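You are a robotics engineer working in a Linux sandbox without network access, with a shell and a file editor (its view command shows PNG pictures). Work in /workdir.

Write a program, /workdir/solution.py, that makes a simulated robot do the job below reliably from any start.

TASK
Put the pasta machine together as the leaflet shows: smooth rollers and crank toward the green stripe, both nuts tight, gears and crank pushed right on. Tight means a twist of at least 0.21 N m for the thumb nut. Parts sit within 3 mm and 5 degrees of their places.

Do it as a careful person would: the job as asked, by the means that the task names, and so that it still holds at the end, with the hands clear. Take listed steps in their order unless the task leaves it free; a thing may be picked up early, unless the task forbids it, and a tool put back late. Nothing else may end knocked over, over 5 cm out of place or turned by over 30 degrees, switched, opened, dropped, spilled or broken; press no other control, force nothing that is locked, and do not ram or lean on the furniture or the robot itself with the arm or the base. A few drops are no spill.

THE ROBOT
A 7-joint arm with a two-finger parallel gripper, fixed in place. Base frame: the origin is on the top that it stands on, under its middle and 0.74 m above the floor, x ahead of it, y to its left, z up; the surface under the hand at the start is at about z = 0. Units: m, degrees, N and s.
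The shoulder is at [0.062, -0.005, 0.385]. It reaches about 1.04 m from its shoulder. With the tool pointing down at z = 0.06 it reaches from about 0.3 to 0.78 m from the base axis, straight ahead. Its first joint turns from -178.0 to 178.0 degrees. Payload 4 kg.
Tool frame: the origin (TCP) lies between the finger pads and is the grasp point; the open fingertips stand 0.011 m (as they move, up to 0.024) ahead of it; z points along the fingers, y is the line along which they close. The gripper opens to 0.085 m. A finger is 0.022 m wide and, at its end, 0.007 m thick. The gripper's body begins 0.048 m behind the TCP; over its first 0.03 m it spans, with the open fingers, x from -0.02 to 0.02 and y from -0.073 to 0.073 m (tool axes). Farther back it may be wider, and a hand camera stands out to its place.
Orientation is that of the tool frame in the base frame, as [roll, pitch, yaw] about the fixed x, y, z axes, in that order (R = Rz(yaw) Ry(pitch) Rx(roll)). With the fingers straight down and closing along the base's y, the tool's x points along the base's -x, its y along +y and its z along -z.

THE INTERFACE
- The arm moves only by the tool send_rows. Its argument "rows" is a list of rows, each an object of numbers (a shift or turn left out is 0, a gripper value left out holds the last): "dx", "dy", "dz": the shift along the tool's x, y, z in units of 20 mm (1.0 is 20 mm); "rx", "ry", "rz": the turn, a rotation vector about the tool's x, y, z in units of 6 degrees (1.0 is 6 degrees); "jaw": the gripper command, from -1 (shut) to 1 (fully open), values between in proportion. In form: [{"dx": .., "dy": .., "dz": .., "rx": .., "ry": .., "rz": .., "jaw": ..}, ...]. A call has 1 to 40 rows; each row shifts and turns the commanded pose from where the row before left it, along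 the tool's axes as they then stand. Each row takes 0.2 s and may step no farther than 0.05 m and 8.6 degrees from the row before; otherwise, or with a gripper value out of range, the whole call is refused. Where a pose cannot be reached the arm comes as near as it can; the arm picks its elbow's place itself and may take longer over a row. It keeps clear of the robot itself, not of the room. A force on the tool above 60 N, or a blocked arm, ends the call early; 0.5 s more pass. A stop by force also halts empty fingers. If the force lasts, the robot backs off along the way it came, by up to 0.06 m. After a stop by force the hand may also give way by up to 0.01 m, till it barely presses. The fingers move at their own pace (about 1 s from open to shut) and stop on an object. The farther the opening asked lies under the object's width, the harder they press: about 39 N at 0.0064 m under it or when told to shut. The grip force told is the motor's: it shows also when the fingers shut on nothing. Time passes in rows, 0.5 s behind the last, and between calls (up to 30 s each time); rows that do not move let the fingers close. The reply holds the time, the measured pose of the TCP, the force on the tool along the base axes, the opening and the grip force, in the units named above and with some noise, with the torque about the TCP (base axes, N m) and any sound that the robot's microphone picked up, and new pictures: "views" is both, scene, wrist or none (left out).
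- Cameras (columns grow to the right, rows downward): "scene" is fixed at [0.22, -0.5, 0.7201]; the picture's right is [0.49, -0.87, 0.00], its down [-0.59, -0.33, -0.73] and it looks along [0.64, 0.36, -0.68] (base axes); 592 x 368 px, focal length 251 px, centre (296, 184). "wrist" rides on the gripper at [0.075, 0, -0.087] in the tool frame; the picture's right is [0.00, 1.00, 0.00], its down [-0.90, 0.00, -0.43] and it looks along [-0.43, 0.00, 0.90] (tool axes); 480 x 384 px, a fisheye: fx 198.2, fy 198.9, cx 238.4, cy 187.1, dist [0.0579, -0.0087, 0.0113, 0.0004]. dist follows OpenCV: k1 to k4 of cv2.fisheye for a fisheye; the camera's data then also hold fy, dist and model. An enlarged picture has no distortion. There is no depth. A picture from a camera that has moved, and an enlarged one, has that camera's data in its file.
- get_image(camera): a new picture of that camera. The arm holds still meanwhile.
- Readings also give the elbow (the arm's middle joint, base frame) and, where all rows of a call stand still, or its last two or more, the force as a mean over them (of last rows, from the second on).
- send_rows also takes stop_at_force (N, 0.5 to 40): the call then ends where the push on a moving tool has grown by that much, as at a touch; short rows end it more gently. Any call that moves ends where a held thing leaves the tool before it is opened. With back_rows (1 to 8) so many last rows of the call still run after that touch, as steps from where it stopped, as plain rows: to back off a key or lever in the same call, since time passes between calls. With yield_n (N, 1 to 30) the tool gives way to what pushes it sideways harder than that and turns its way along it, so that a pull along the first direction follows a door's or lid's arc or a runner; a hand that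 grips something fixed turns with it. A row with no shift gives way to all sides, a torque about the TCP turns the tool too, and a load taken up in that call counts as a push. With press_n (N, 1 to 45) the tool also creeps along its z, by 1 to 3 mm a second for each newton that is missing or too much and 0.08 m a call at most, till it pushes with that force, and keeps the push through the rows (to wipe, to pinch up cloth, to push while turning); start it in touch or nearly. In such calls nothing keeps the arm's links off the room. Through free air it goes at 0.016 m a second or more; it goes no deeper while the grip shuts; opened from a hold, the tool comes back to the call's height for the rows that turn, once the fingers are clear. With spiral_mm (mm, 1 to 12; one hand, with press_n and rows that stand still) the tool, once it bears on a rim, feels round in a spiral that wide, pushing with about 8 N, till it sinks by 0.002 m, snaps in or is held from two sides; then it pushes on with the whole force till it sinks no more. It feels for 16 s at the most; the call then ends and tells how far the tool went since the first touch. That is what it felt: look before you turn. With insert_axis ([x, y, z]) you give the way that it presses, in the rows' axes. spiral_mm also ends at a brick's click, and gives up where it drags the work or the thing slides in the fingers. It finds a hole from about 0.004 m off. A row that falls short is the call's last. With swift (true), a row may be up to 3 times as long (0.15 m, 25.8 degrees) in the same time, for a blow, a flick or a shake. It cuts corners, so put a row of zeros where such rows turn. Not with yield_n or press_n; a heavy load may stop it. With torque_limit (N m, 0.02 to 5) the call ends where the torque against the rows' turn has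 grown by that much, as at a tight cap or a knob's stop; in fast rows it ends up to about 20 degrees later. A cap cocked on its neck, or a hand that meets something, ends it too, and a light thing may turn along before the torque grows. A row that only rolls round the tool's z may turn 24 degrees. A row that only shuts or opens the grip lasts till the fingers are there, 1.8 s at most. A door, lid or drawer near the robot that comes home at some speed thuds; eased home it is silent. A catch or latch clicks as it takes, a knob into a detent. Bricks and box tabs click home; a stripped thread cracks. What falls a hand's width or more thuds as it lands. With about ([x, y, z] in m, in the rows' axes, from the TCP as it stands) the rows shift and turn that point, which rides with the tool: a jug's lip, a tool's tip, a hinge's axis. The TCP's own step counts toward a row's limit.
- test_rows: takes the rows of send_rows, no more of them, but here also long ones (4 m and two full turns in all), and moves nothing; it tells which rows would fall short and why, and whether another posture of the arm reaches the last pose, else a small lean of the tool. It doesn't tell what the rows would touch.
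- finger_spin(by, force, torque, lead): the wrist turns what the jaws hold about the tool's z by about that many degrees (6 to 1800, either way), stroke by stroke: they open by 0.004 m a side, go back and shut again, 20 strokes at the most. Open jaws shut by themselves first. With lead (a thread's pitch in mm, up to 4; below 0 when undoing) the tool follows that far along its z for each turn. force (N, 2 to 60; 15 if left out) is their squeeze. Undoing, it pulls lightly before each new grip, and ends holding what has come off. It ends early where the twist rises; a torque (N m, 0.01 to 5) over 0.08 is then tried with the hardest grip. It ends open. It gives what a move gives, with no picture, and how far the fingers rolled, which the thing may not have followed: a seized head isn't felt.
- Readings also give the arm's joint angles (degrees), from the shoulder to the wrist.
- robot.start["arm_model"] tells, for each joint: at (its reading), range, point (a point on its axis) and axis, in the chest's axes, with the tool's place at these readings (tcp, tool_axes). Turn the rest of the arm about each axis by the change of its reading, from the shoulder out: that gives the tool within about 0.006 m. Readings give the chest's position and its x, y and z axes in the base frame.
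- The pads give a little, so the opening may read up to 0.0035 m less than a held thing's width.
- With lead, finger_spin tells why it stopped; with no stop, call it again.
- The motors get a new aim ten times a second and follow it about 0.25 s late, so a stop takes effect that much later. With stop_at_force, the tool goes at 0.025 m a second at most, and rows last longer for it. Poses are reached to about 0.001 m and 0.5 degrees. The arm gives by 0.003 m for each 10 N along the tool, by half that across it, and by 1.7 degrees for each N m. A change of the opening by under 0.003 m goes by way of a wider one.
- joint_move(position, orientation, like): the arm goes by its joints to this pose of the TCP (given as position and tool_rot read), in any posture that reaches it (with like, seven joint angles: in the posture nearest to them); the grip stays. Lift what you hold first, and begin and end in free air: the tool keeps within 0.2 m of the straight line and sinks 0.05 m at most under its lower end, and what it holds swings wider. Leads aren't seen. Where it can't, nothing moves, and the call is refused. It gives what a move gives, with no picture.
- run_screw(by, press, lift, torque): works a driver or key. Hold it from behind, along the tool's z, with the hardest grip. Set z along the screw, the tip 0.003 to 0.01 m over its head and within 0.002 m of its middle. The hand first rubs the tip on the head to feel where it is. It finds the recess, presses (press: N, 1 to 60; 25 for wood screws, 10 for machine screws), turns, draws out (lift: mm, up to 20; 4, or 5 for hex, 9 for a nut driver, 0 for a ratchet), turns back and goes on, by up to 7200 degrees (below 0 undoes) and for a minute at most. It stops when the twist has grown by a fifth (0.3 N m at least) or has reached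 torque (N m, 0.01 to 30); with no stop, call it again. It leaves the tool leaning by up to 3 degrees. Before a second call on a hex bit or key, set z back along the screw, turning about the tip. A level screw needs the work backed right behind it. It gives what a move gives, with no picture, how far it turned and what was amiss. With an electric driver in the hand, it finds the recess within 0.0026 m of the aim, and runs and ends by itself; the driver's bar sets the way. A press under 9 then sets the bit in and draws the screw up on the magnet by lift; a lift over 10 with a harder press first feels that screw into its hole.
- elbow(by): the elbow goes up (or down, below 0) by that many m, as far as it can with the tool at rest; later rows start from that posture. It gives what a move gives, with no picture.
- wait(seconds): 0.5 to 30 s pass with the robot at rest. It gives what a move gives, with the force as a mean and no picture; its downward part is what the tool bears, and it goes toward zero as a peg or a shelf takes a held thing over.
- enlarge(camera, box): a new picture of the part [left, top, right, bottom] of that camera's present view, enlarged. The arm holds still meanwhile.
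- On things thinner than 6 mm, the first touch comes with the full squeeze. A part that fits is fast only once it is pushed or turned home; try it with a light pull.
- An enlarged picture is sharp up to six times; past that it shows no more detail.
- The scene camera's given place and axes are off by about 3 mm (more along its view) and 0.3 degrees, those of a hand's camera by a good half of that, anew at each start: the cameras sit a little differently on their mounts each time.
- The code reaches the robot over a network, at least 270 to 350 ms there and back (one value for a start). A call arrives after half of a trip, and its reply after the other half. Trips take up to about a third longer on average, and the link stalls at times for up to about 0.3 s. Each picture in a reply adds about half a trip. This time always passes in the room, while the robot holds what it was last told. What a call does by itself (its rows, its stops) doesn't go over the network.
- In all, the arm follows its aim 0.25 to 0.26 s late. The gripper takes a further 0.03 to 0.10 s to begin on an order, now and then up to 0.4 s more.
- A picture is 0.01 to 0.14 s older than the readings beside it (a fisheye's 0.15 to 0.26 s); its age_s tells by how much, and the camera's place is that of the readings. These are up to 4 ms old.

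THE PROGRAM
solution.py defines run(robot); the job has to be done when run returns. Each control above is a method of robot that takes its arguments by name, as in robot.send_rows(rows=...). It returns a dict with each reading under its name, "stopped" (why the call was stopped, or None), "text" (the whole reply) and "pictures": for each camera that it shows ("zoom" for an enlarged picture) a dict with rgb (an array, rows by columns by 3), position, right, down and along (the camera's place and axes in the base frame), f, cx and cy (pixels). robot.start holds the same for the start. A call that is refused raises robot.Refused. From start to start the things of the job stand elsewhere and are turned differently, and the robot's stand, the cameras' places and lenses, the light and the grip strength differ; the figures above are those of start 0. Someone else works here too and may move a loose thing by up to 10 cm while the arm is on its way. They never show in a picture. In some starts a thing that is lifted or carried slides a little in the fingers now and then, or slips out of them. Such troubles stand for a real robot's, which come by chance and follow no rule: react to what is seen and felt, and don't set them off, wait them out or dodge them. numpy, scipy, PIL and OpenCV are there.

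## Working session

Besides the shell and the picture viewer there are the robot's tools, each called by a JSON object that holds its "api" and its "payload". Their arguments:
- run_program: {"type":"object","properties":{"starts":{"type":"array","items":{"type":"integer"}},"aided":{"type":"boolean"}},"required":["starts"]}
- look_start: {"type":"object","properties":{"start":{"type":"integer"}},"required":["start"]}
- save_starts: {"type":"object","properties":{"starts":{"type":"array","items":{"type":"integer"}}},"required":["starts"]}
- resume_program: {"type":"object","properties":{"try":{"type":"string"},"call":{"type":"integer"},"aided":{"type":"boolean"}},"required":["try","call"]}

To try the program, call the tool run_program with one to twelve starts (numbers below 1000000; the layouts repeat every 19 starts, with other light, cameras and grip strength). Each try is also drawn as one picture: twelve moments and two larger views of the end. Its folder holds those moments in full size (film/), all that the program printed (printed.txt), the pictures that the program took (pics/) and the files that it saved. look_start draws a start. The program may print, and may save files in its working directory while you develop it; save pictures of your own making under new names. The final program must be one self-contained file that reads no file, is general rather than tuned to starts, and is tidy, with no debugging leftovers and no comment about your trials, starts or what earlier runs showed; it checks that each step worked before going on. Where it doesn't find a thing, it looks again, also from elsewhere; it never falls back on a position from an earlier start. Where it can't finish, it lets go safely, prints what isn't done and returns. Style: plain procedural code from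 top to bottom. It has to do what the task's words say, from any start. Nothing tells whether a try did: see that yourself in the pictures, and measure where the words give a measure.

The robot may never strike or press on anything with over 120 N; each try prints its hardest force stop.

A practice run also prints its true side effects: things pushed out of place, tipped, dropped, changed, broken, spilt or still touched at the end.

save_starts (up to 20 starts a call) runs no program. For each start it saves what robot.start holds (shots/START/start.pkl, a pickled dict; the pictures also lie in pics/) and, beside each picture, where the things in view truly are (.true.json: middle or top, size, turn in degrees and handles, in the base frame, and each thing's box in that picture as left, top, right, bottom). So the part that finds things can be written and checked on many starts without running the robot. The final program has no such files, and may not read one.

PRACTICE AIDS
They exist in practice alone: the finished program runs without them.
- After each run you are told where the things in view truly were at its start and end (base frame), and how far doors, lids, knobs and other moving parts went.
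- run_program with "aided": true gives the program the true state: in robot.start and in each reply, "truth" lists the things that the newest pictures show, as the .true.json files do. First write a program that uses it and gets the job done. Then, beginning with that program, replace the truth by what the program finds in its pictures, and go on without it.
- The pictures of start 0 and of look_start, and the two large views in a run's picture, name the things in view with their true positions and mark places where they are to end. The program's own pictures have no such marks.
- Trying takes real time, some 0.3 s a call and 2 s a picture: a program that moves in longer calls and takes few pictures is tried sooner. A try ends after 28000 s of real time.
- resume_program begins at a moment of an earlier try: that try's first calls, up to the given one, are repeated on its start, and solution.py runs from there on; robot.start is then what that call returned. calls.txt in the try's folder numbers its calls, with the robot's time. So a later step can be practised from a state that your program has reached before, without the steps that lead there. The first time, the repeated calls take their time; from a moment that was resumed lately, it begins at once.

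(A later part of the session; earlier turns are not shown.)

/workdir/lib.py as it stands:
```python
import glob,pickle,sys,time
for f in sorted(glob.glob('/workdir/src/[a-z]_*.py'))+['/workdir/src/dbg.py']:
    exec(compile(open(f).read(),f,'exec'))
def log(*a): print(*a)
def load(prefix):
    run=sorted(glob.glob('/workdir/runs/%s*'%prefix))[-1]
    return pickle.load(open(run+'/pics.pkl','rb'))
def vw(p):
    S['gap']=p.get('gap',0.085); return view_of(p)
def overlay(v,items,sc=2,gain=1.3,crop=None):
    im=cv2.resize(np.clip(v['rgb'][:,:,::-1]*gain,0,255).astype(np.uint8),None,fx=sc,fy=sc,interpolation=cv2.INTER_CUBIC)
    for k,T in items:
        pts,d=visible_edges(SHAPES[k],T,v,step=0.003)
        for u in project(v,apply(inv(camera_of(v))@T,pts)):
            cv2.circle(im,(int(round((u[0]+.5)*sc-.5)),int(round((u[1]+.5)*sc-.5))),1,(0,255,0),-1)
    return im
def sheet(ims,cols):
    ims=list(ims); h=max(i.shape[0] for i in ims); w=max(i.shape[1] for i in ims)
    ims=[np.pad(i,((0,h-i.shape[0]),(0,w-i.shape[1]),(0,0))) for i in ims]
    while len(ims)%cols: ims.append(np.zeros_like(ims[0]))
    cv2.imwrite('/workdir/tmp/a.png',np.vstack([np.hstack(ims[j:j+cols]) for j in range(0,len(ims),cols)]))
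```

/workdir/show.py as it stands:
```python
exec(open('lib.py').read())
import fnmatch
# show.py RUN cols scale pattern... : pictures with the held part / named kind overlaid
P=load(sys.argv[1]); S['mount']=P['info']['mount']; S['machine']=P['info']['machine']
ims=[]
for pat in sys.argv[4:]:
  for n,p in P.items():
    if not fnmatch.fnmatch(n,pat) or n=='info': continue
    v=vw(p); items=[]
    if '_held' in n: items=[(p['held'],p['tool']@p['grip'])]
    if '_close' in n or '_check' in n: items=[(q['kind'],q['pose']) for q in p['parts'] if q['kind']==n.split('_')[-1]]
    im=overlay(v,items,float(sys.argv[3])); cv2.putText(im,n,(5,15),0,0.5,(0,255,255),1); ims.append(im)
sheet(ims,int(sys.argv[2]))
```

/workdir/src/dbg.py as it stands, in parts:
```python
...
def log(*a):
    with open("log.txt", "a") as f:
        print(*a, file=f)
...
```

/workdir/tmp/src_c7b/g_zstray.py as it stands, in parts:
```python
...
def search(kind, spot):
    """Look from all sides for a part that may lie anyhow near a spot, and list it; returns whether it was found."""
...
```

View /workdir/tmp/b.png

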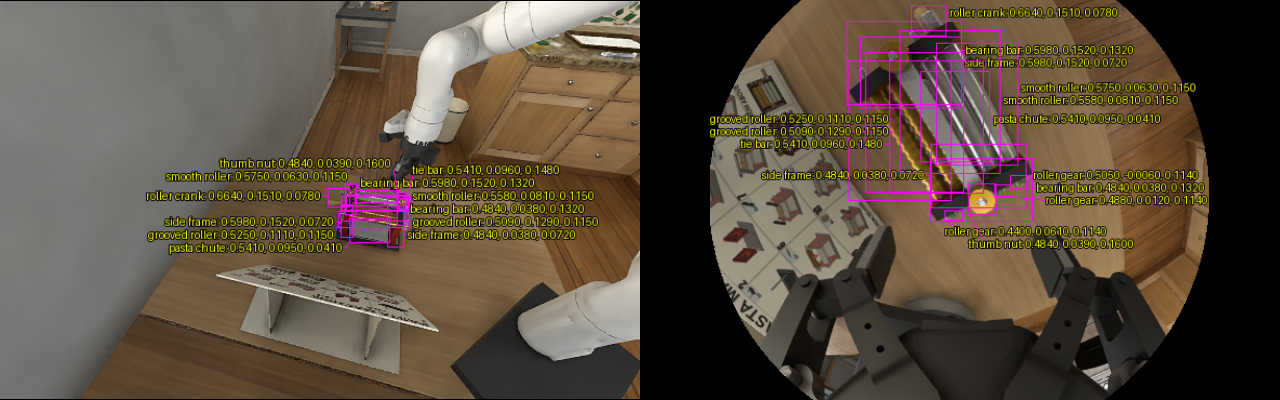

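```bash
cd /workdir && for r in 28 30 31 35 36; do echo "=== $r"; cat runs/023_start$r/printed.txt | cut -c1-200 | tail -12; done; sed -n '/MARK chute/,/MARK roller1/p' runs/023_start22/log.txt | grep -v "^    #.*g8[45]\.[0-9]/0 q[-0-9 ]*$" | cut -c1-250 | head -60
```

```text
=== 28
doubt gear4
mishap gear4 T it could not be taken None
TROUBLE gear4 Trouble('it could not be taken')
=== 30
doubt chute
mishap nut1 D  nut
mishap nut1 D  nut
doubt nut2
mishap nut2 T no clear way for the hand None
TROUBLE nut2 Trouble('no clear way for the hand')
=== 31
mishap bar1 T the hand did not get there None
mishap bar1 T the hand did not get there None
TROUBLE bar1 Trouble('the hand did not get there')
=== 35
mishap tie T it could not be taken None
mishap tie T it could not be taken None
TROUBLE tie Trouble('it could not be taken')
=== 36
doubt chute
doubt roller1
mishap bar1 D  bar
doubt tie
doubt crank
mishap crank T a crank was not found None
TROUBLE crank Trouble('a crank was not found')
== MARK chute call 84 real 272
    #85 t184 (-279.8 259.1 290.4 | -0.3 0.1 44.9) F [ 0.4 -0.3  0.1] M [ 0.02 -0.01  0.06] g21.5/0 q -45 63 -4 22 3 95 43
   still chute 0.64
plan chute (-333.1 206.7 0.0 | 0.0 0.0 27.8) ('(-9.4 0.0 73.2 | 0.0 10.0 0.0)', '(0.0 0.0 10.0 | 0.0 0.0 0.0)')
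    #87 t187 (-279.8 258.8 290.5 | -0.3 0.1 44.9) F [ 0.1 -0.3  0.1] M [-0.01 -0.04  0.  ] g20.0/0 q -45 63 -4 22 3 95 43
    #88 t189 (-333.9 207.3 135.9 | 0.3 10.1 28.1) F [-0.4  0.4  1. ] M [ 0.01 -0.02  0.03] g20.0/0 q -43 70 -4 38 -1 64 25
    #89 t191 (-332.7 207.9 130.4 | -0.2 10.0 27.6) F [-0.7 -0.4 -1. ] M [ 0.05 -0.02  0.03] g20.0/0 q -43 70 -4 38 -1 63 25
  close chute (-0.5 -0.2 0.0 | 0.0 0.0 0.0) 0.69
    #91 t195 (-341.9 202.6 73.7 | -0.2 10.0 27.6) F [-0.1  0.7 -0.3] M [ 0.    0.   -0.02] g20.0/0 q -42 76 -3 34 -1 61 25
    #92 t196 (-342.0 202.5 74.2 | -0.2 10.0 27.6) F [ 0.1 -0.9  1.1] M [-0.01 -0.02  0.02] g11.9/40 q -42 76 -3 34 -1 61 25
    #93 t198 (-340.9 201.3 98.9 | -0.1 10.0 27.6) F [ 0.1 -0.4 -2.6] M [ 0.01 -0.    0.02] g11.9/40 q -42 74 -3 34 -1 63 25
    #94 t204 (-9.2 0.4 251.8 | 0.4 9.7 0.2) F [-0.3  1.  -1.2] M [-0.   -0.03 -0.03] g11.9/40 q -2 30 9 99 2 44 -37
  held chute (0.4 0.0 -0.0 | -0.0 -0.1 0.0) 0.64 (0.6 0.0 -0.1 | 0.0 -0.4 0.0) 0.66
    #96 t213 (-8.7 1.6 94.0 | -0.2 10.3 0.1) F [-0.6  0.1 -1.6] M [ 0.    0.03 -0.02] g11.9/40 q -3 46 8 106 1 19 -37
    #97 t214 (-9.2 0.7 92.5 | 0.2 10.0 -0.4) F [-0.4  0.  -1.5] M [-0.04  0.01  0.03] g11.9/40 q -3 47 8 106 0 20 -38
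    #98 t216 (-9.0 -0.1 89.9 | -0.1 10.4 -0.5) F [ 1.   0.6 -1.4] M [-0.02  0.05 -0.02] g11.9/39 q -2 47 8 106 0 19 -38 stopped in row 5: FORCE
  in 6.1
  held chute (0.6 0.0 -0.3 | 0.0 0.1 0.0) 0.52 (6.3 0.0 -0.7 | 0.0 0.9 0.0) 0.86
  SLID
    #100 t224 (-10.0 -0.3 252.7 | -0.1 10.4 -0.5) F [ 0.2  0.4 -1.6] M [-0.02  0.06  0.02] g11.9/39 q -1 29 10 99 2 43 -37
    #101 t226 (-3.8 0.8 251.4 | 0.4 9.0 0.2) F [-0.1 -0.1 -1.1] M [0. 0. 0.] g11.9/40 q -2 29 10 99 1 45 -36
  held chute (0.5 -0.0 -0.4 | -0.0 0.2 0.0) 0.55 (-4.9 -0.0 -2.4 | 0.0 -1.3 -0.0) 0.65
  SLID
    #103 t235 (-9.3 0.8 89.6 | -0.4 10.6 -0.1) F [ 0.6 -2.5  1.8] M [ 0.02  0.08 -0.15] g11.9/40 q -2 47 9 106 -1 18 -36
    #104 t237 (-9.1 0.4 89.5 | -0.1 10.7 0.2) F [-2.2 -1.3  0.7] M [-0.18  0.01 -0.1 ] g11.9/39 q -2 47 9 106 -1 18 -36
    #105 t238 (-8.6 0.2 89.8 | -0.2 10.7 0.2) F [-0.8 -4.9  0.6] M [-0.18  0.   -0.15] g11.9/40 q -2 47 9 106 -1 18 -36
    #106 t239 (-7.6 0.6 89.9 | -0.1 10.7 0.1) F [-0.9 -2.   1.2] M [ 0.01  0.01 -0.09] g11.9/40 q -2 47 9 107 -1 18 -36 stopped in row 3: FORCE
  in 9.7
    #107 t241 (-7.1 0.7 89.8 | -0.0 10.6 0.0) F [-1.6 -1.6  0.5] M [-0.08 -0.01 -0.02] g11.9/40 q -2 47 9 107 -1 19 -36 stopped in row 5: FORCE
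  in 9.7
  held chute (0.3 -0.0 0.4 | -0.0 0.1 0.0) 0.61 (1.7 -0.0 1.9 | 0.0 -0.1 -0.0) 0.79
  SLID
    #109 t250 (-7.3 0.8 250.2 | 0.7 10.7 0.6) F [-0.2  0.1 -2.4] M [ 0.02  0.04 -0.02] g11.9/40 q 1 29 12 100 1 43 -36
    #110 t251 (-6.0 0.8 251.2 | 0.3 11.0 0.0) F [ 1.   0.3 -2.2] M [0.03 0.01 0.  ] g11.9/40 q 1 29 12 100 1 42 -36
  held chute (0.7 -0.0 -0.5 | -0.0 0.3 0.0) 0.65 (1.0 -0.0 -2.7 | 0.0 -0.9 -0.0) 0.59
    #112 t260 (-5.2 0.9 97.1 | 0.5 10.8 0.6) F [-0.4 -0.6 -1.8] M [ 0.02 -0.01  0.  ] g11.9/40 q -1 46 10 107 -1 20 -36 stopped in row 34: FORCE
    #113 t261 (-5.4 0.9 94.0 | 0.5 10.9 0.5) F [-0.7 -0.6 -1.9] M [-0.01  0.06 -0.06] g11.9/40 q -1 46 10 107 -1 19 -36 stopped in row 2: FORCE
  in 12.6
    #114 t263 (-6.3 0.1 92.8 | 0.7 10.8 0.5) F [-1.9 -0.5 -2.2] M [ 0.03  0.17 -0.07] g11.9/40 q 0 46 10 106 -2 19 -36 stopped in row 3: FORCE
  in 11.4
  held chute (-1.5 -0.0 -0.2 | 0.0 -0.7 -0.0) 0.61 (-2.2 -0.0 3.3 | 0.0 -0.8 -0.0) 0.73
  SLID
    #116 t271 (-4.9 1.5 254.3 | 0.6 10.5 0.6) F [-0.  -0.4 -1.5] M [-0.01  0.03 -0.01] g11.9/40 q 1 29 13 100 1 44 -35
MISHAP Trouble('it did not go in') chute
    #118 t278 (-342.6 206.8 116.9 | 0.4 12.2 27.9) F [ 0.7 -1.  -1.6] M [-0.02 -0.01  0.  ] g11.9/40 q -42 70 0 39 -6 59 27
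    #119 t281 (-341.6 205.7 82.4 | 0.4 12.2 27.9) F [ 0.1  0.4 -2. ] M [ 0.01  0.01 -0.02] g11.9/40 q -42 73 0 40 -6 56 28 stopped in row 11: FORCE
    #120 t282 (-341.7 205.0 83.2 | 0.4 12.2 27.9) F [ 0.2 -0.2 -0.7] M [ 0.01 -0.    0.  ] g20.4/0 q -42 73 0 40 -6 56 28
    #121 t284 (-334.1 209.5 122.7 | 0.5 12.2 27.9) F [-0.6  0.4 -0.1] M [ 0.02 -0.02  0.02] g20.4/0 q -42 68 0 43 -6 57 28
    #122 t286 (-270.5 246.2 264.0 | 0.1 -0.2 30.1) F [-0.9 -0.1  0.3] M [0.01 0.01 0.  ] g20.4/0 q -42 60 2 33 -2 87 29
    found chute (-333.6 210.4 0.1 | -0.5 -0.3 28.2) share 0.89 merit 0.93
    found chute (-333.6 210.4 0.1 | 0.5 0.3 -151.8) share 0.89 merit 0.94
    found chute (-333.6 210.4 0.1 | -0.5 -0.3 28.2) share 0.89 merit 0.93
    found chute (-334.2 210.1 -0.3 | 0.7 -0.5 28.4) share 0.63 merit 0.93
    found chute (-334.0 210.2 0.1 | -0.5 -0.8 28.3) share 0.62 merit 0.93
    found chute (-334.1 210.2 -0.2 | 0.1 -0.7 28.1) share 0.60 merit 0.93
  FOUND chute False (-334.2 209.6 0.0 | 0.0 0.0 28.4)
    #156 t351 (31.7 -5.5 240.5 | -0.0 -0.1 -11.3) F [ 0.1 -0.  -1.6] M [-0.01  0.   -0.02] g84.8/0 q 4 32 19 97 -13 53 -36 short: row 1
cal (540.6 -96.0 0.0 | 0.0 0.0 135.2) 0.8711314053779807 [-0.3768  0.5362 -3.8451] [-0.1904  0.1714  0.0947]
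    #163 t363 (-6.7 -28.0 240.0 | 0.1 -0.0 -101.3) F [0.8 0.5 0. ] M [ 0.01 -0.04  0.01] g84.8/0 q 6 38 26 88 -18 59 -122 short: row 1
    #178 t390 (-75.9 74.7 352.7 | 0.1 -0.2 -45.0) F [ 0.3 -0.3  0. ] M [ 0.02 -0.02  0.03] g84.8/0 q -16 32 13 74 -7 76 -61 short: row 1
```

```bash
cd /workdir && python3 show.py 023_start22 4 1.0 '*held_chute' >/dev/null; grep "held chute" runs/023_start22/log.txt
```

```text
  held chute (0.4 0.0 -0.0 | -0.0 -0.1 0.0) 0.64 (0.6 0.0 -0.1 | 0.0 -0.4 0.0) 0.66
  held chute (0.6 0.0 -0.3 | 0.0 0.1 0.0) 0.52 (6.3 0.0 -0.7 | 0.0 0.9 0.0) 0.86
  held chute (0.5 -0.0 -0.4 | -0.0 0.2 0.0) 0.55 (-4.9 -0.0 -2.4 | 0.0 -1.3 -0.0) 0.65
  held chute (0.3 -0.0 0.4 | -0.0 0.1 0.0) 0.61 (1.7 -0.0 1.9 | 0.0 -0.1 -0.0) 0.79
  held chute (0.7 -0.0 -0.5 | -0.0 0.3 0.0) 0.65 (1.0 -0.0 -2.7 | 0.0 -0.9 -0.0) 0.59
  held chute (-1.5 -0.0 -0.2 | 0.0 -0.7 -0.0) 0.61 (-2.2 -0.0 3.3 | 0.0 -0.8 -0.0) 0.73
  held chute (0.1 -0.0 -0.3 | 0.0 0.7 0.0) 0.71 (-0.0 -0.0 -1.2 | 0.0 1.1 0.0) 0.72
  held chute (0.3 0.0 0.0 | 0.0 -0.0 -0.0) 0.38 (6.8 0.0 -2.8 | -0.0 -1.1 0.0) 0.82
  held chute (-0.9 -0.0 -0.3 | 0.0 -0.3 -0.0) 0.67 (-0.8 -0.0 -0.9 | 0.0 -0.3 -0.0) 0.67
  held chute (1.4 -0.0 0.9 | -0.0 0.5 0.0) 0.73 (1.4 -0.0 1.4 | -0.0 1.0 0.0) 0.83
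  held chute (-0.6 -0.0 -0.4 | 0.0 -0.0 -0.0) 0.51 (-6.0 -0.0 -3.7 | 0.0 -2.4 -0.0) 0.72
  held chute (1.1 -0.0 -0.1 | -0.0 0.2 0.0) 0.78 (1.9 -0.0 -3.4 | -0.0 0.2 0.0) 0.84
  held chute (1.0 -0.0 0.2 | -0.0 0.2 0.0) 0.62 (2.1 -0.0 -4.4 | -0.0 0.2 0.0) 0.88
  held chute (0.8 -0.0 0.5 | 0.0 0.5 0.0) 0.44 (-1.4 -0.0 4.8 | 0.0 4.6 0.0) 0.68
```

View /workdir/tmp/a.png

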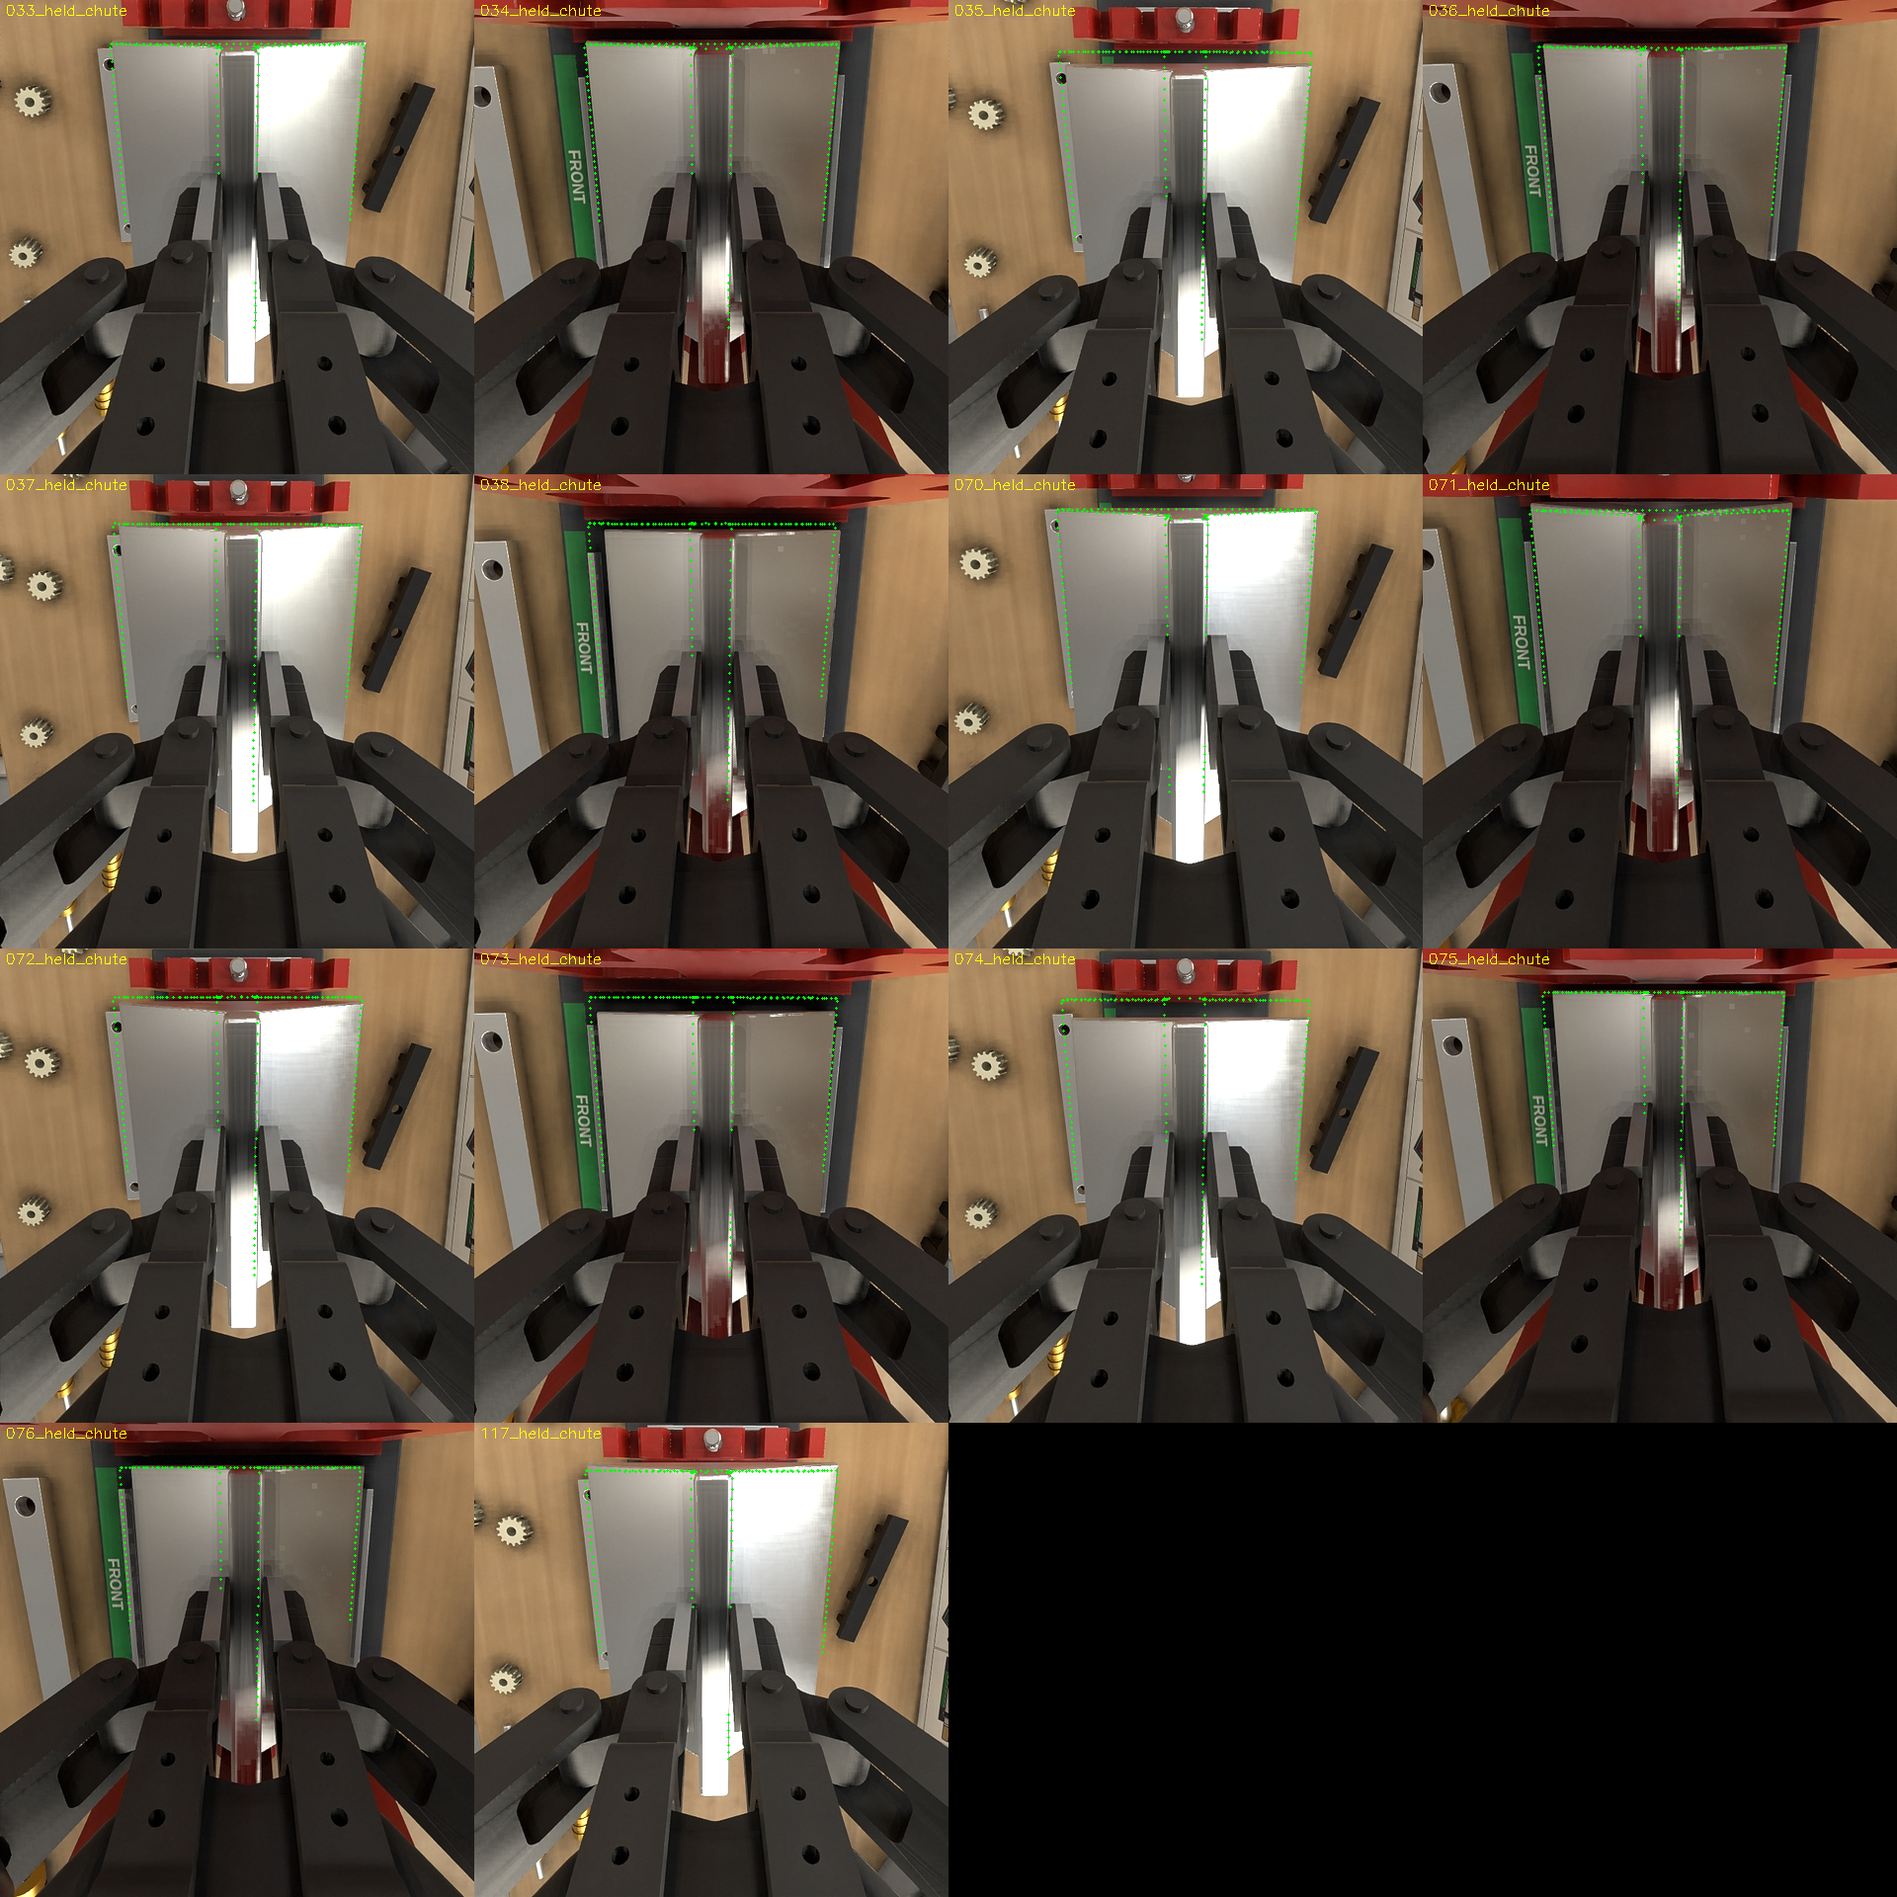

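```bash
cd /workdir && python3 - <<'E'
import glob,re
for run in sorted(glob.glob('runs/01[5-9]*')+glob.glob('runs/02[1-3]*')):
    try: L=open(run+'/log.txt').read().split('\n')
    except: continue
    n=0
    for i,l in enumerate(L):
        if l.startswith('  held'): n+=1
        if l.startswith('  SLID'):
            pose=[x for x in L[:i] if x.startswith('    #')][-1]
            m=re.search(r'\((.*?) \| (.*?)\)',pose)
            nxt=[x.strip()[:40] for x in L[i+1:i+14] if x.startswith(('  in','  seat','MISHAP'))][:2]
            print(run[5:],L[i-1][7:].replace(' | ',' |'),'@z',m[1].split()[2],m[2],nxt)
    print(run[5:],'checks',n)
E
```

```text
015_start13 checks 0
016_start13 crank (-1.5 0.0 0.6 |0.0 -0.1 -0.0) 0.69 @z 131.0 -28.1 0.5 179.7 ['in -1.1 False', 'seat crank (-1.1 -0.0 0.3 | -0.1 0.2 -0.']
016_start13 checks 2
017_start13 crank (-1.4 0.0 2.1 |0.0 0.1 -0.0) 0.72 @z 132.3 28.1 -0.5 -0.3 ['in -1.4 False', 'seat crank (-1.4 -0.6 -1.1 | -0.1 0.0 -0']
017_start13 checks 2
018_start13 crank (-2.5 0.0 0.9 |-0.1 1.9 0.0) 0.60 @z 156.9 -20.5 -9.2 -176.6 ['in -1.7 False', 'seat crank (-1.7 -0.3 1.2 | 0.0 -0.0 0.0']
018_start13 checks 2
019_start19 checks 11
019_start20 checks 2
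019_start21 checks 5
019_start26 checks 24
019_start29 checks 4
019_start33 checks 23
022_start33 checks 29
023_start22 chute (0.6 0.0 -0.3 |0.0 0.1 0.0) 0.52 (6.3 0.0 -0.7 |0.0 0.9 0.0) 0.86 @z 89.9 -0.1 10.4 -0.5 ['in 9.7', 'in 9.7']
023_start22 chute (0.5 -0.0 -0.4 |-0.0 0.2 0.0) 0.55 (-4.9 -0.0 -2.4 |0.0 -1.3 -0.0) 0.65 @z 251.4 0.4 9.0 0.2 ['in 9.7', 'in 9.7']
023_start22 chute (0.3 -0.0 0.4 |-0.0 0.1 0.0) 0.61 (1.7 -0.0 1.9 |0.0 -0.1 -0.0) 0.79 @z 89.8 -0.0 10.6 0.0 ['in 12.6', 'in 11.4']
023_start22 chute (-1.5 -0.0 -0.2 |0.0 -0.7 -0.0) 0.61 (-2.2 -0.0 3.3 |0.0 -0.8 -0.0) 0.73 @z 92.8 0.7 10.8 0.5 ["MISHAP Trouble('it did not go in') chute"]
023_start22 chute (0.3 0.0 0.0 |0.0 -0.0 -0.0) 0.38 (6.8 0.0 -2.8 |-0.0 -1.1 0.0) 0.82 @z 92.8 -0.0 9.8 0.1 ['in 13.9', 'in 10.9']
023_start22 chute (1.4 -0.0 0.9 |-0.0 0.5 0.0) 0.73 (1.4 -0.0 1.4 |-0.0 1.0 0.0) 0.83 @z 93.0 -0.1 10.4 0.4 ['in 12.3', 'in 11.7']
023_start22 chute (-0.6 -0.0 -0.4 |0.0 -0.0 -0.0) 0.51 (-6.0 -0.0 -3.7 |0.0 -2.4 -0.0) 0.72 @z 252.2 0.5 11.0 0.0 ['in 12.3', 'in 11.7']
023_start22 chute (1.0 -0.0 0.2 |-0.0 0.2 0.0) 0.62 (2.1 -0.0 -4.4 |-0.0 0.2 0.0) 0.88 @z 87.6 -0.9 11.7 -0.3 ["MISHAP Trouble('it did not go in') chute"]
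023_start22 chute (0.8 -0.0 0.5 |0.0 0.5 0.0) 0.44 (-1.4 -0.0 4.8 |0.0 4.6 0.0) 0.68 @z 256.7 -0.1 9.9 0.2 ['in 1.6', 'seat chute (-0.6 -0.6 1.6 | -0.1 0.2 -0.']
023_start22 smooth (-0.1 -0.0 0.0 |-0.0 -0.2 0.0) 0.41 (-0.3 -0.0 -1.9 |-0.0 -2.8 0.0) 0.66 @z 171.4 -9.2 -0.1 0.1 ['in 5.7', 'in 1.8']
023_start22 grooved (-0.2 -0.0 0.0 |0.0 0.0 0.0) 0.48 (1.6 -0.0 6.7 |-0.0 0.3 0.0) 0.71 @z 170.9 44.8 0.0 179.9 ['in 10.3', 'in 0.2']
023_start22 bar (0.1 0.0 -0.0 |0.0 0.0 0.0) 0.34 (-1.4 0.0 1.7 |-0.0 -6.5 0.0) 0.59 @z 221.6 0.1 0.3 -89.8 ['in 35.2', 'in -1.2']
023_start22 checks 39
023_start23 grooved (0.4 -0.0 0.2 |0.0 -0.3 -0.0) 0.63 (0.3 -0.0 2.7 |-0.0 -2.4 0.0) 0.80 @z 174.7 -0.2 -0.1 0.0 ['in 0.4', 'seat grooved (0.5 -0.4 0.4 | 0.0 -0.4 0.']
023_start23 grooved (0.1 0.0 0.2 |0.0 -0.1 -0.0) 0.67 (-0.0 0.0 3.2 |-0.0 -0.3 0.0) 0.82 @z 171.1 -45.1 0.1 0.1 ['in 11.9', 'in -0.6']
023_start23 bar (-0.3 -0.0 0.1 |0.0 -0.0 0.0) 0.77 (-0.5 -0.0 2.0 |0.0 -1.4 -0.0) 0.92 @z 220.7 0.1 9.8 89.8 ['in -0.2', 'seat bar (-0.2 -0.6 -0.2 | 0.1 0.0 0.1)']
023_start23 checks 23
023_start24 smooth (-0.0 -0.0 0.1 |-0.0 -0.1 -0.0) 0.68 (-0.3 -0.0 4.2 |0.0 -1.1 -0.0) 0.80 @z 178.5 -0.1 -0.0 179.5 ['in -0.5', 'seat smooth (-0.7 -0.6 -0.5 | -0.2 -0.0 ']
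023_start24 crank (-0.1 -0.0 -0.2 |0.0 -0.4 -0.0) 0.66 (-1.0 -0.0 1.3 |0.0 -1.6 -0.0) 0.77 @z 131.1 -0.2 -10.2 180.0 ['in -1.4', 'seat crank (-1.4 -0.4 0.4 | 0.2 -0.0 0.1']
023_start24 checks 24
023_start25 tie (-0.5 0.0 0.2 |0.0 -0.2 0.0) 0.39 (-0.1 -0.0 4.7 |-0.0 0.5 0.0) 0.51 @z 56.0 0.1 -0.6 120.2 []
023_start25 grooved (0.6 -0.0 0.2 |-0.0 -0.2 0.0) 0.51 (0.7 -0.0 4.4 |0.0 -0.4 -0.0) 0.66 @z 174.1 -0.2 -0.5 0.2 ['in -0.2', 'seat grooved (-1.1 -0.3 -0.2 | 0.2 0.0 -']
023_start25 grooved (-0.0 0.0 0.2 |-0.0 -0.1 -0.0) 0.54 (1.0 0.0 2.6 |-0.0 -1.1 -0.0) 0.70 @z 169.0 -44.8 0.1 0.0 ['in -0.0', 'seat grooved (-0.8 -0.2 -0.3 | -0.2 -0.1']
023_start25 nut (-0.3 -0.0 -0.0 |-0.0 -0.0 -0.0) 0.69 (-1.8 0.0 2.0 |-0.0 -2.2 0.0) 0.86 @z 57.0 0.3 -10.0 0.3 []
023_start25 checks 26
023_start27 grooved (0.4 -0.0 0.2 |-0.0 -0.3 0.0) 0.54 (0.2 0.0 3.7 |-0.0 -2.1 0.0) 0.68 @z 175.0 -9.1 -0.1 -0.0 ['in 0.6', 'seat grooved (0.9 0.3 0.6 | 0.3 0.2 -0.0']
023_start27 checks 25
023_start28 tie (0.3 -0.0 -0.4 |-0.0 0.2 0.0) 0.86 (1.2 -0.0 -2.3 |0.0 -0.6 0.0) 0.99 @z 57.5 -0.3 0.1 0.3 []
023_start28 grooved (-0.0 0.0 0.2 |0.0 -0.3 -0.0) 0.61 (-0.2 0.0 2.6 |-0.0 -1.4 -0.0) 0.75 @z 176.4 0.2 0.1 -0.0 ['in -0.1', 'seat grooved (0.1 -0.2 -0.1 | -0.3 0.0 -']
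023_start28 bar (-0.4 0.0 0.1 |0.0 0.2 -0.0) 0.46 (0.0 0.0 -2.2 |-0.0 1.9 -0.0) 0.58 @z 221.0 -0.1 -10.0 90.0 ['in 2.5', 'in 2.3']
023_start28 wheel (1.2 0.0 0.1 |0.0 0.2 0.0) 0.61 (4.0 0.0 -3.5 |-0.0 -0.2 0.0) 0.77 @z 137.5 0.2 -0.2 0.3 ['in 5.1', 'in -2.6']
023_start28 checks 25
023_start30 chute (0.6 -0.0 0.4 |0.0 0.2 -0.0) 0.35 (0.6 -0.0 5.2 |-0.0 2.4 -0.0) 0.63 @z 250.9 -0.1 -10.0 -179.8 ['in -0.4', 'seat chute (-0.5 0.0 -0.4 | -0.1 0.1 0.2']
023_start30 grooved (-0.7 0.0 0.0 |-0.0 -0.2 -0.0) 0.52 (-1.2 0.0 6.0 |0.0 -0.5 -0.0) 0.71 @z 177.0 -0.3 19.7 179.9 ['in -1.5', 'seat grooved (1.3 0.5 -1.5 | -0.4 0.1 -0']
023_start30 bar (-0.0 -0.0 0.1 |0.0 -0.1 0.0) 0.52 (-0.7 -0.0 1.0 |-0.0 -5.6 0.0) 0.65 @z 219.9 0.0 0.4 90.3 ['in 36.4', 'in -0.5']
023_start30 checks 17
023_start31 smooth (-0.8 0.0 0.2 |0.0 -0.2 0.0) 0.44 (-1.5 0.0 5.6 |-0.0 -4.4 -0.0) 0.72 @z 175.8 0.1 0.4 179.9 ['in 0.3', 'seat smooth (-0.3 -0.4 0.3 | -0.4 -0.3 0']
023_start31 grooved (-0.0 -0.0 0.1 |-0.0 -0.1 -0.0) 0.49 (-0.3 -0.0 7.8 |0.0 0.9 -0.0) 0.70 @z 176.3 -0.2 19.8 -179.9 ['in 9.5', 'in 9.5']
023_start31 grooved (0.1 -0.0 -0.0 |-0.0 0.0 0.0) 0.44 (-7.2 -0.0 -1.3 |0.0 -9.2 -0.0) 0.67 @z 150.5 0.2 19.2 -179.8 ['in -0.2', 'seat grooved (1.0 0.6 -0.2 | -0.1 -0.1 0']
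023_start31 grooved (-0.1 -0.0 0.0 |0.0 -0.1 -0.0) 0.45 (5.6 -0.0 4.3 |0.0 -10.3 -0.0) 0.61 @z 184.7 0.2 28.2 -179.9 ['in -0.2', 'seat grooved (1.0 0.6 -0.2 | -0.1 -0.1 0']
023_start31 grooved (-0.5 0.0 0.1 |0.0 -0.0 -0.0) 0.70 (-0.5 -0.0 4.2 |-0.0 0.1 0.0) 0.82 @z 146.6 44.6 7.5 -173.2 ['in -0.5', 'seat grooved (-0.3 -1.6 -1.7 | -0.2 -0.0']
023_start31 checks 13
023_start34 bar (0.6 0.0 0.0 |-0.0 0.2 0.0) 0.51 (1.4 0.0 -1.7 |-0.0 1.1 0.0) 0.64 @z 225.0 -0.1 -20.5 90.0 ['in 2.0', 'in 1.7']
023_start34 checks 26
023_start35 frame (0.0 0.0 -0.1 |0.0 0.4 -0.0) 0.62 (0.2 -0.0 5.8 |0.0 0.3 -0.0) 0.88 @z 321.0 -0.1 0.1 90.0 ['in 15.8', 'in 0.2']
023_start35 smooth (0.2 0.0 0.0 |-0.0 -0.1 0.0) 0.74 (1.0 0.0 -1.7 |-0.0 -1.7 -0.0) 0.85 @z 172.3 0.3 20.2 0.3 ['in 2.2', 'seat smooth (2.1 -1.0 2.2 | -0.0 0.1 0.2']
023_start35 grooved (-0.5 -0.0 0.1 |0.0 -0.2 -0.0) 0.56 (-0.5 0.0 4.6 |-0.0 -0.3 -0.0) 0.77 @z 177.1 0.0 0.2 -0.0 ['in -1.9', 'seat grooved (0.2 1.2 -1.9 | 0.1 0.1 -0.']
023_start35 grooved (0.1 -0.0 0.1 |-0.0 0.2 -0.0) 0.50 (0.3 -0.0 6.5 |-0.0 0.9 -0.0) 0.65 @z 171.8 -45.0 -0.1 0.2 ['in 13.9', 'in -1.0']
023_start35 bar (0.1 -0.0 0.4 |-0.0 -0.0 -0.0) 0.72 (1.2 0.0 1.9 |-0.0 0.1 -0.0) 0.91 @z 197.9 0.2 10.1 -89.6 ['in 13.9', 'in -1.0']
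023_start35 checks 14
023_start36 chute (0.7 0.0 0.5 |-0.0 0.9 0.0) 0.43 (0.1 0.0 3.3 |-0.0 1.4 0.0) 0.61 @z 252.6 -0.1 -10.3 -0.1 ['in 0.7', 'seat chute (-1.1 -0.4 0.7 | -0.0 0.2 -0.']
023_start36 smooth (-0.7 -0.0 -0.0 |-0.0 -0.0 -0.0) 0.57 (-1.9 0.0 0.0 |0.0 -2.1 -0.0) 0.73 @z 172.5 9.0 -0.3 179.9 ['in -0.1', 'seat smooth (-1.2 0.7 -0.1 | -0.1 -0.6 0']
023_start36 checks 25
023_start37 grooved (0.3 -0.0 0.4 |-0.0 0.4 0.0) 0.43 (2.1 0.0 5.6 |0.0 1.0 0.0) 0.65 @z 172.8 0.3 -30.1 0.0 ['in -2.0', 'seat grooved (-0.4 -0.8 -2.0 | -0.4 0.2 ']
023_start37 crank (-0.1 -0.0 0.1 |0.0 -0.0 -0.0) 0.34 (0.6 -0.0 2.7 |0.0 -0.9 -0.0) 0.53 @z 62.2 -0.2 10.2 -149.8 []
023_start37 checks 26
```

```bash
cd /workdir && ls runs/023_start22/pics | head -8; ls runs/023_start22/pics | wc -l; du -sh runs; df -h . | tail -1; python3 show.py 023_start31 5 0.8 '*held_[sg]*' >/dev/null; grep -n "held [sg]" runs/023_start31/log.txt
```

```text
000_scene.json
000_scene.png
000_wrist.json
000_wrist.png
003_wrist.json
003_wrist.png
006_zoom.json
006_zoom.png
692
3.8G	runs
/dev/vda        252G  5.3G   76G   7% /
163:  held smooth (-0.8 0.0 0.2 | 0.0 -0.2 0.0) 0.44 (-1.5 0.0 5.6 | -0.0 -4.4 -0.0) 0.72
184:  held smooth (-0.1 0.0 0.2 | -0.0 -0.2 -0.0) 0.87 (-0.1 -0.0 1.2 | -0.0 -1.1 -0.0) 0.89
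206:  held grooved (-0.0 -0.0 0.1 | -0.0 -0.1 -0.0) 0.49 (-0.3 -0.0 7.8 | 0.0 0.9 -0.0) 0.70
214:  held grooved (0.1 -0.0 -0.0 | -0.0 0.0 0.0) 0.44 (-7.2 -0.0 -1.3 | 0.0 -9.2 -0.0) 0.67
219:  held grooved (-0.1 -0.0 0.0 | 0.0 -0.1 -0.0) 0.45 (5.6 -0.0 4.3 | 0.0 -10.3 -0.0) 0.61
293:  held grooved (0.1 -0.0 0.1 | 0.0 0.0 -0.0) 0.78 (0.2 0.0 1.4 | -0.0 -0.7 -0.0) 0.88
299:  held grooved (-0.5 0.0 0.1 | 0.0 -0.0 -0.0) 0.70 (-0.5 -0.0 4.2 | -0.0 0.1 0.0) 0.82
304:  held grooved (-0.0 -0.0 0.1 | 0.0 -0.0 -0.0) 0.68 (-0.2 -0.0 5.5 | -0.0 1.9 0.0) 0.74
```

View /workdir/tmp/a.png

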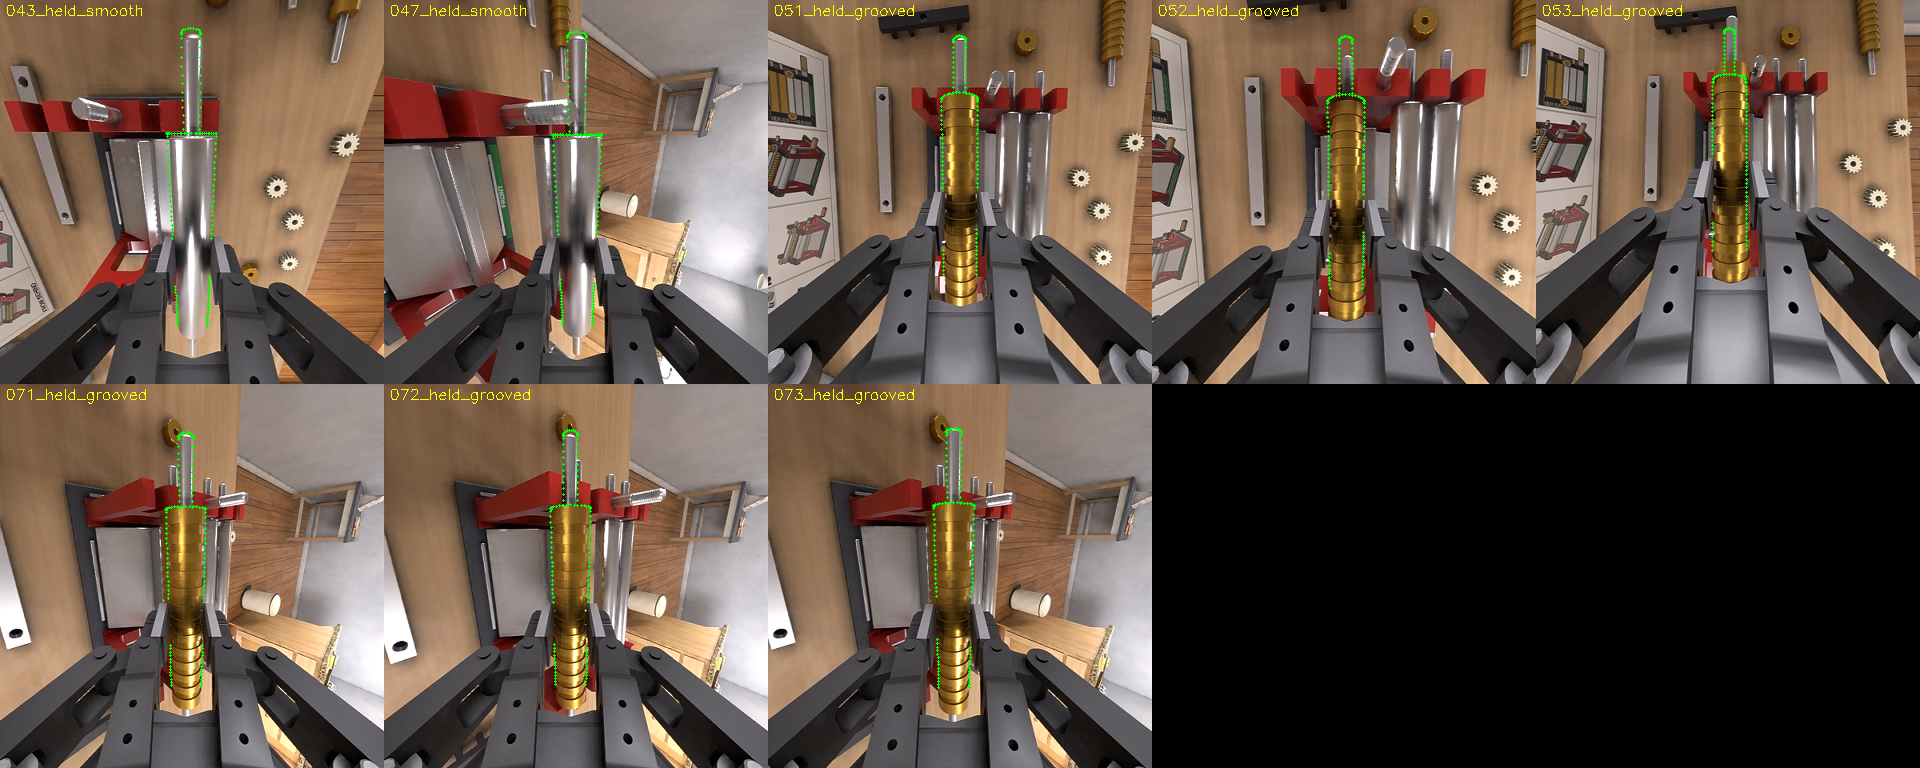

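```bash
cd /workdir && cat runs/023_start22/pics/006_zoom.json | head -c 900; echo; ls runs/023_start22/pics | grep -c true; head -c 1200 runs/023_start22/calls.txt; python3 - <<'E'
import pickle
p=pickle.load(open('runs/023_start22/pics.pkl','rb'))
print(p['info']['truth'][:3])
print(p['281_mishap']['truth'][:3])
E
```

```text
{"position": [0.5421, -0.0958, 0.4396], "right": [-0.7099, 0.7043, 0.0006], "down": [0.6366, 0.6411, 0.4287], "along": [0.3016, 0.3047, -0.9034], "f": 376.4, "cx": 242.5, "cy": 448.9, "age_s": 0.228}
0
1 1.1 s send_rows
2 4.5 s joint_move
3 4.9 s get_image
4 7.5 s send_rows
5 7.9 s enlarge
6 10.3 s send_rows
7 11.4 s send_rows
8 11.8 s enlarge
9 12.3 s enlarge
10 12.8 s enlarge
11 19.1 s send_rows
12 20.8 s send_rows
13 21.9 s send_rows
14 22.3 s enlarge
15 22.9 s enlarge
16 23.4 s enlarge
17 27.4 s send_rows
18 28.6 s send_rows
19 28.9 s enlarge
20 29.5 s enlarge
21 30.1 s enlarge
22 32.5 s elbow
23 38.6 s send_rows
24 39.6 s send_rows
25 40.0 s enlarge
26 40.5 s enlarge
27 40.9 s enlarge
28 42.5 s send_rows
29 44.0 s elbow
30 50.1 s send_rows
31 50.5 s enlarge
32 53.3 s send_rows
33 53.7 s enlarge
34 56.9 s send_rows
35 57.3 s enlarge
36 60.6 s send_rows
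37 61.0 s enlarge
38 63.2 s send_rows
39 63.7 s enlarge
40 67.2 s send_rows
41 67.5 s enlarge
42 71.0 s send_rows
43 71.3 s enlarge
44 75.1 s send_rows
45 75.5 s enlarge
46 89.5 s send_rows
47 89.9 s enlarge
48 92.2 s send_rows
49 98.3 s send_rows
50 98.7 s enlarge
51 102.5 s send_rows
52 104.0 s send_rows
53 105.6 s send_rows
54 107.9 s elbow
55 115.4 s send_rows
56 115.8 s enlarge
57 118.0 s send_rows
58 119.3 s send_rows
59 120.5 s send_rows
60 129.3 s send_rows
61 131.0 s send_rows
62 132.8 s send_rows
63 134.5 s send_rows
[{'name': 'side frame', 'centre': [0.617, -0.245, 0.062], 'size': [0.028, 0.124, 0.124], 'yaw': 132.0, 'tilt': 0, 'foot_top_z': [0.0, 0.124]}, {'name': 'bearing bar', 'centre': [0.693, -0.309, 0.011], 'size': [0.016, 0.124, 0.023], 'yaw': 172.0, 'tilt': 0, 'foot_top_z': [0.0, 0.023]}, {'name': 'side frame', 'centre': [0.398, 0.001, 0.062], 'size': [0.028, 0.124, 0.124], 'yaw': 152.0, 'tilt': 0, 'foot_top_z': [0.0, 0.124]}]
[{'name': 'side frame', 'centre': [0.597, -0.152, 0.072], 'size': [0.028, 0.124, 0.124], 'yaw': -45.0, 'tilt': 0, 'foot_top_z': [0.01, 0.134]}, {'name': 'bearing bar', 'centre': [0.597, -0.152, 0.132], 'size': [0.016, 0.124, 0.023], 'yaw': 135.0, 'tilt': 0, 'foot_top_z': [0.12, 0.143]}, {'name': 'side frame', 'centre': [0.483, -0.039, 0.072], 'size': [0.028, 0.124, 0.124], 'yaw': 135.0, 'tilt': 0, 'foot_top_z': [0.01, 0.134]}]
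```

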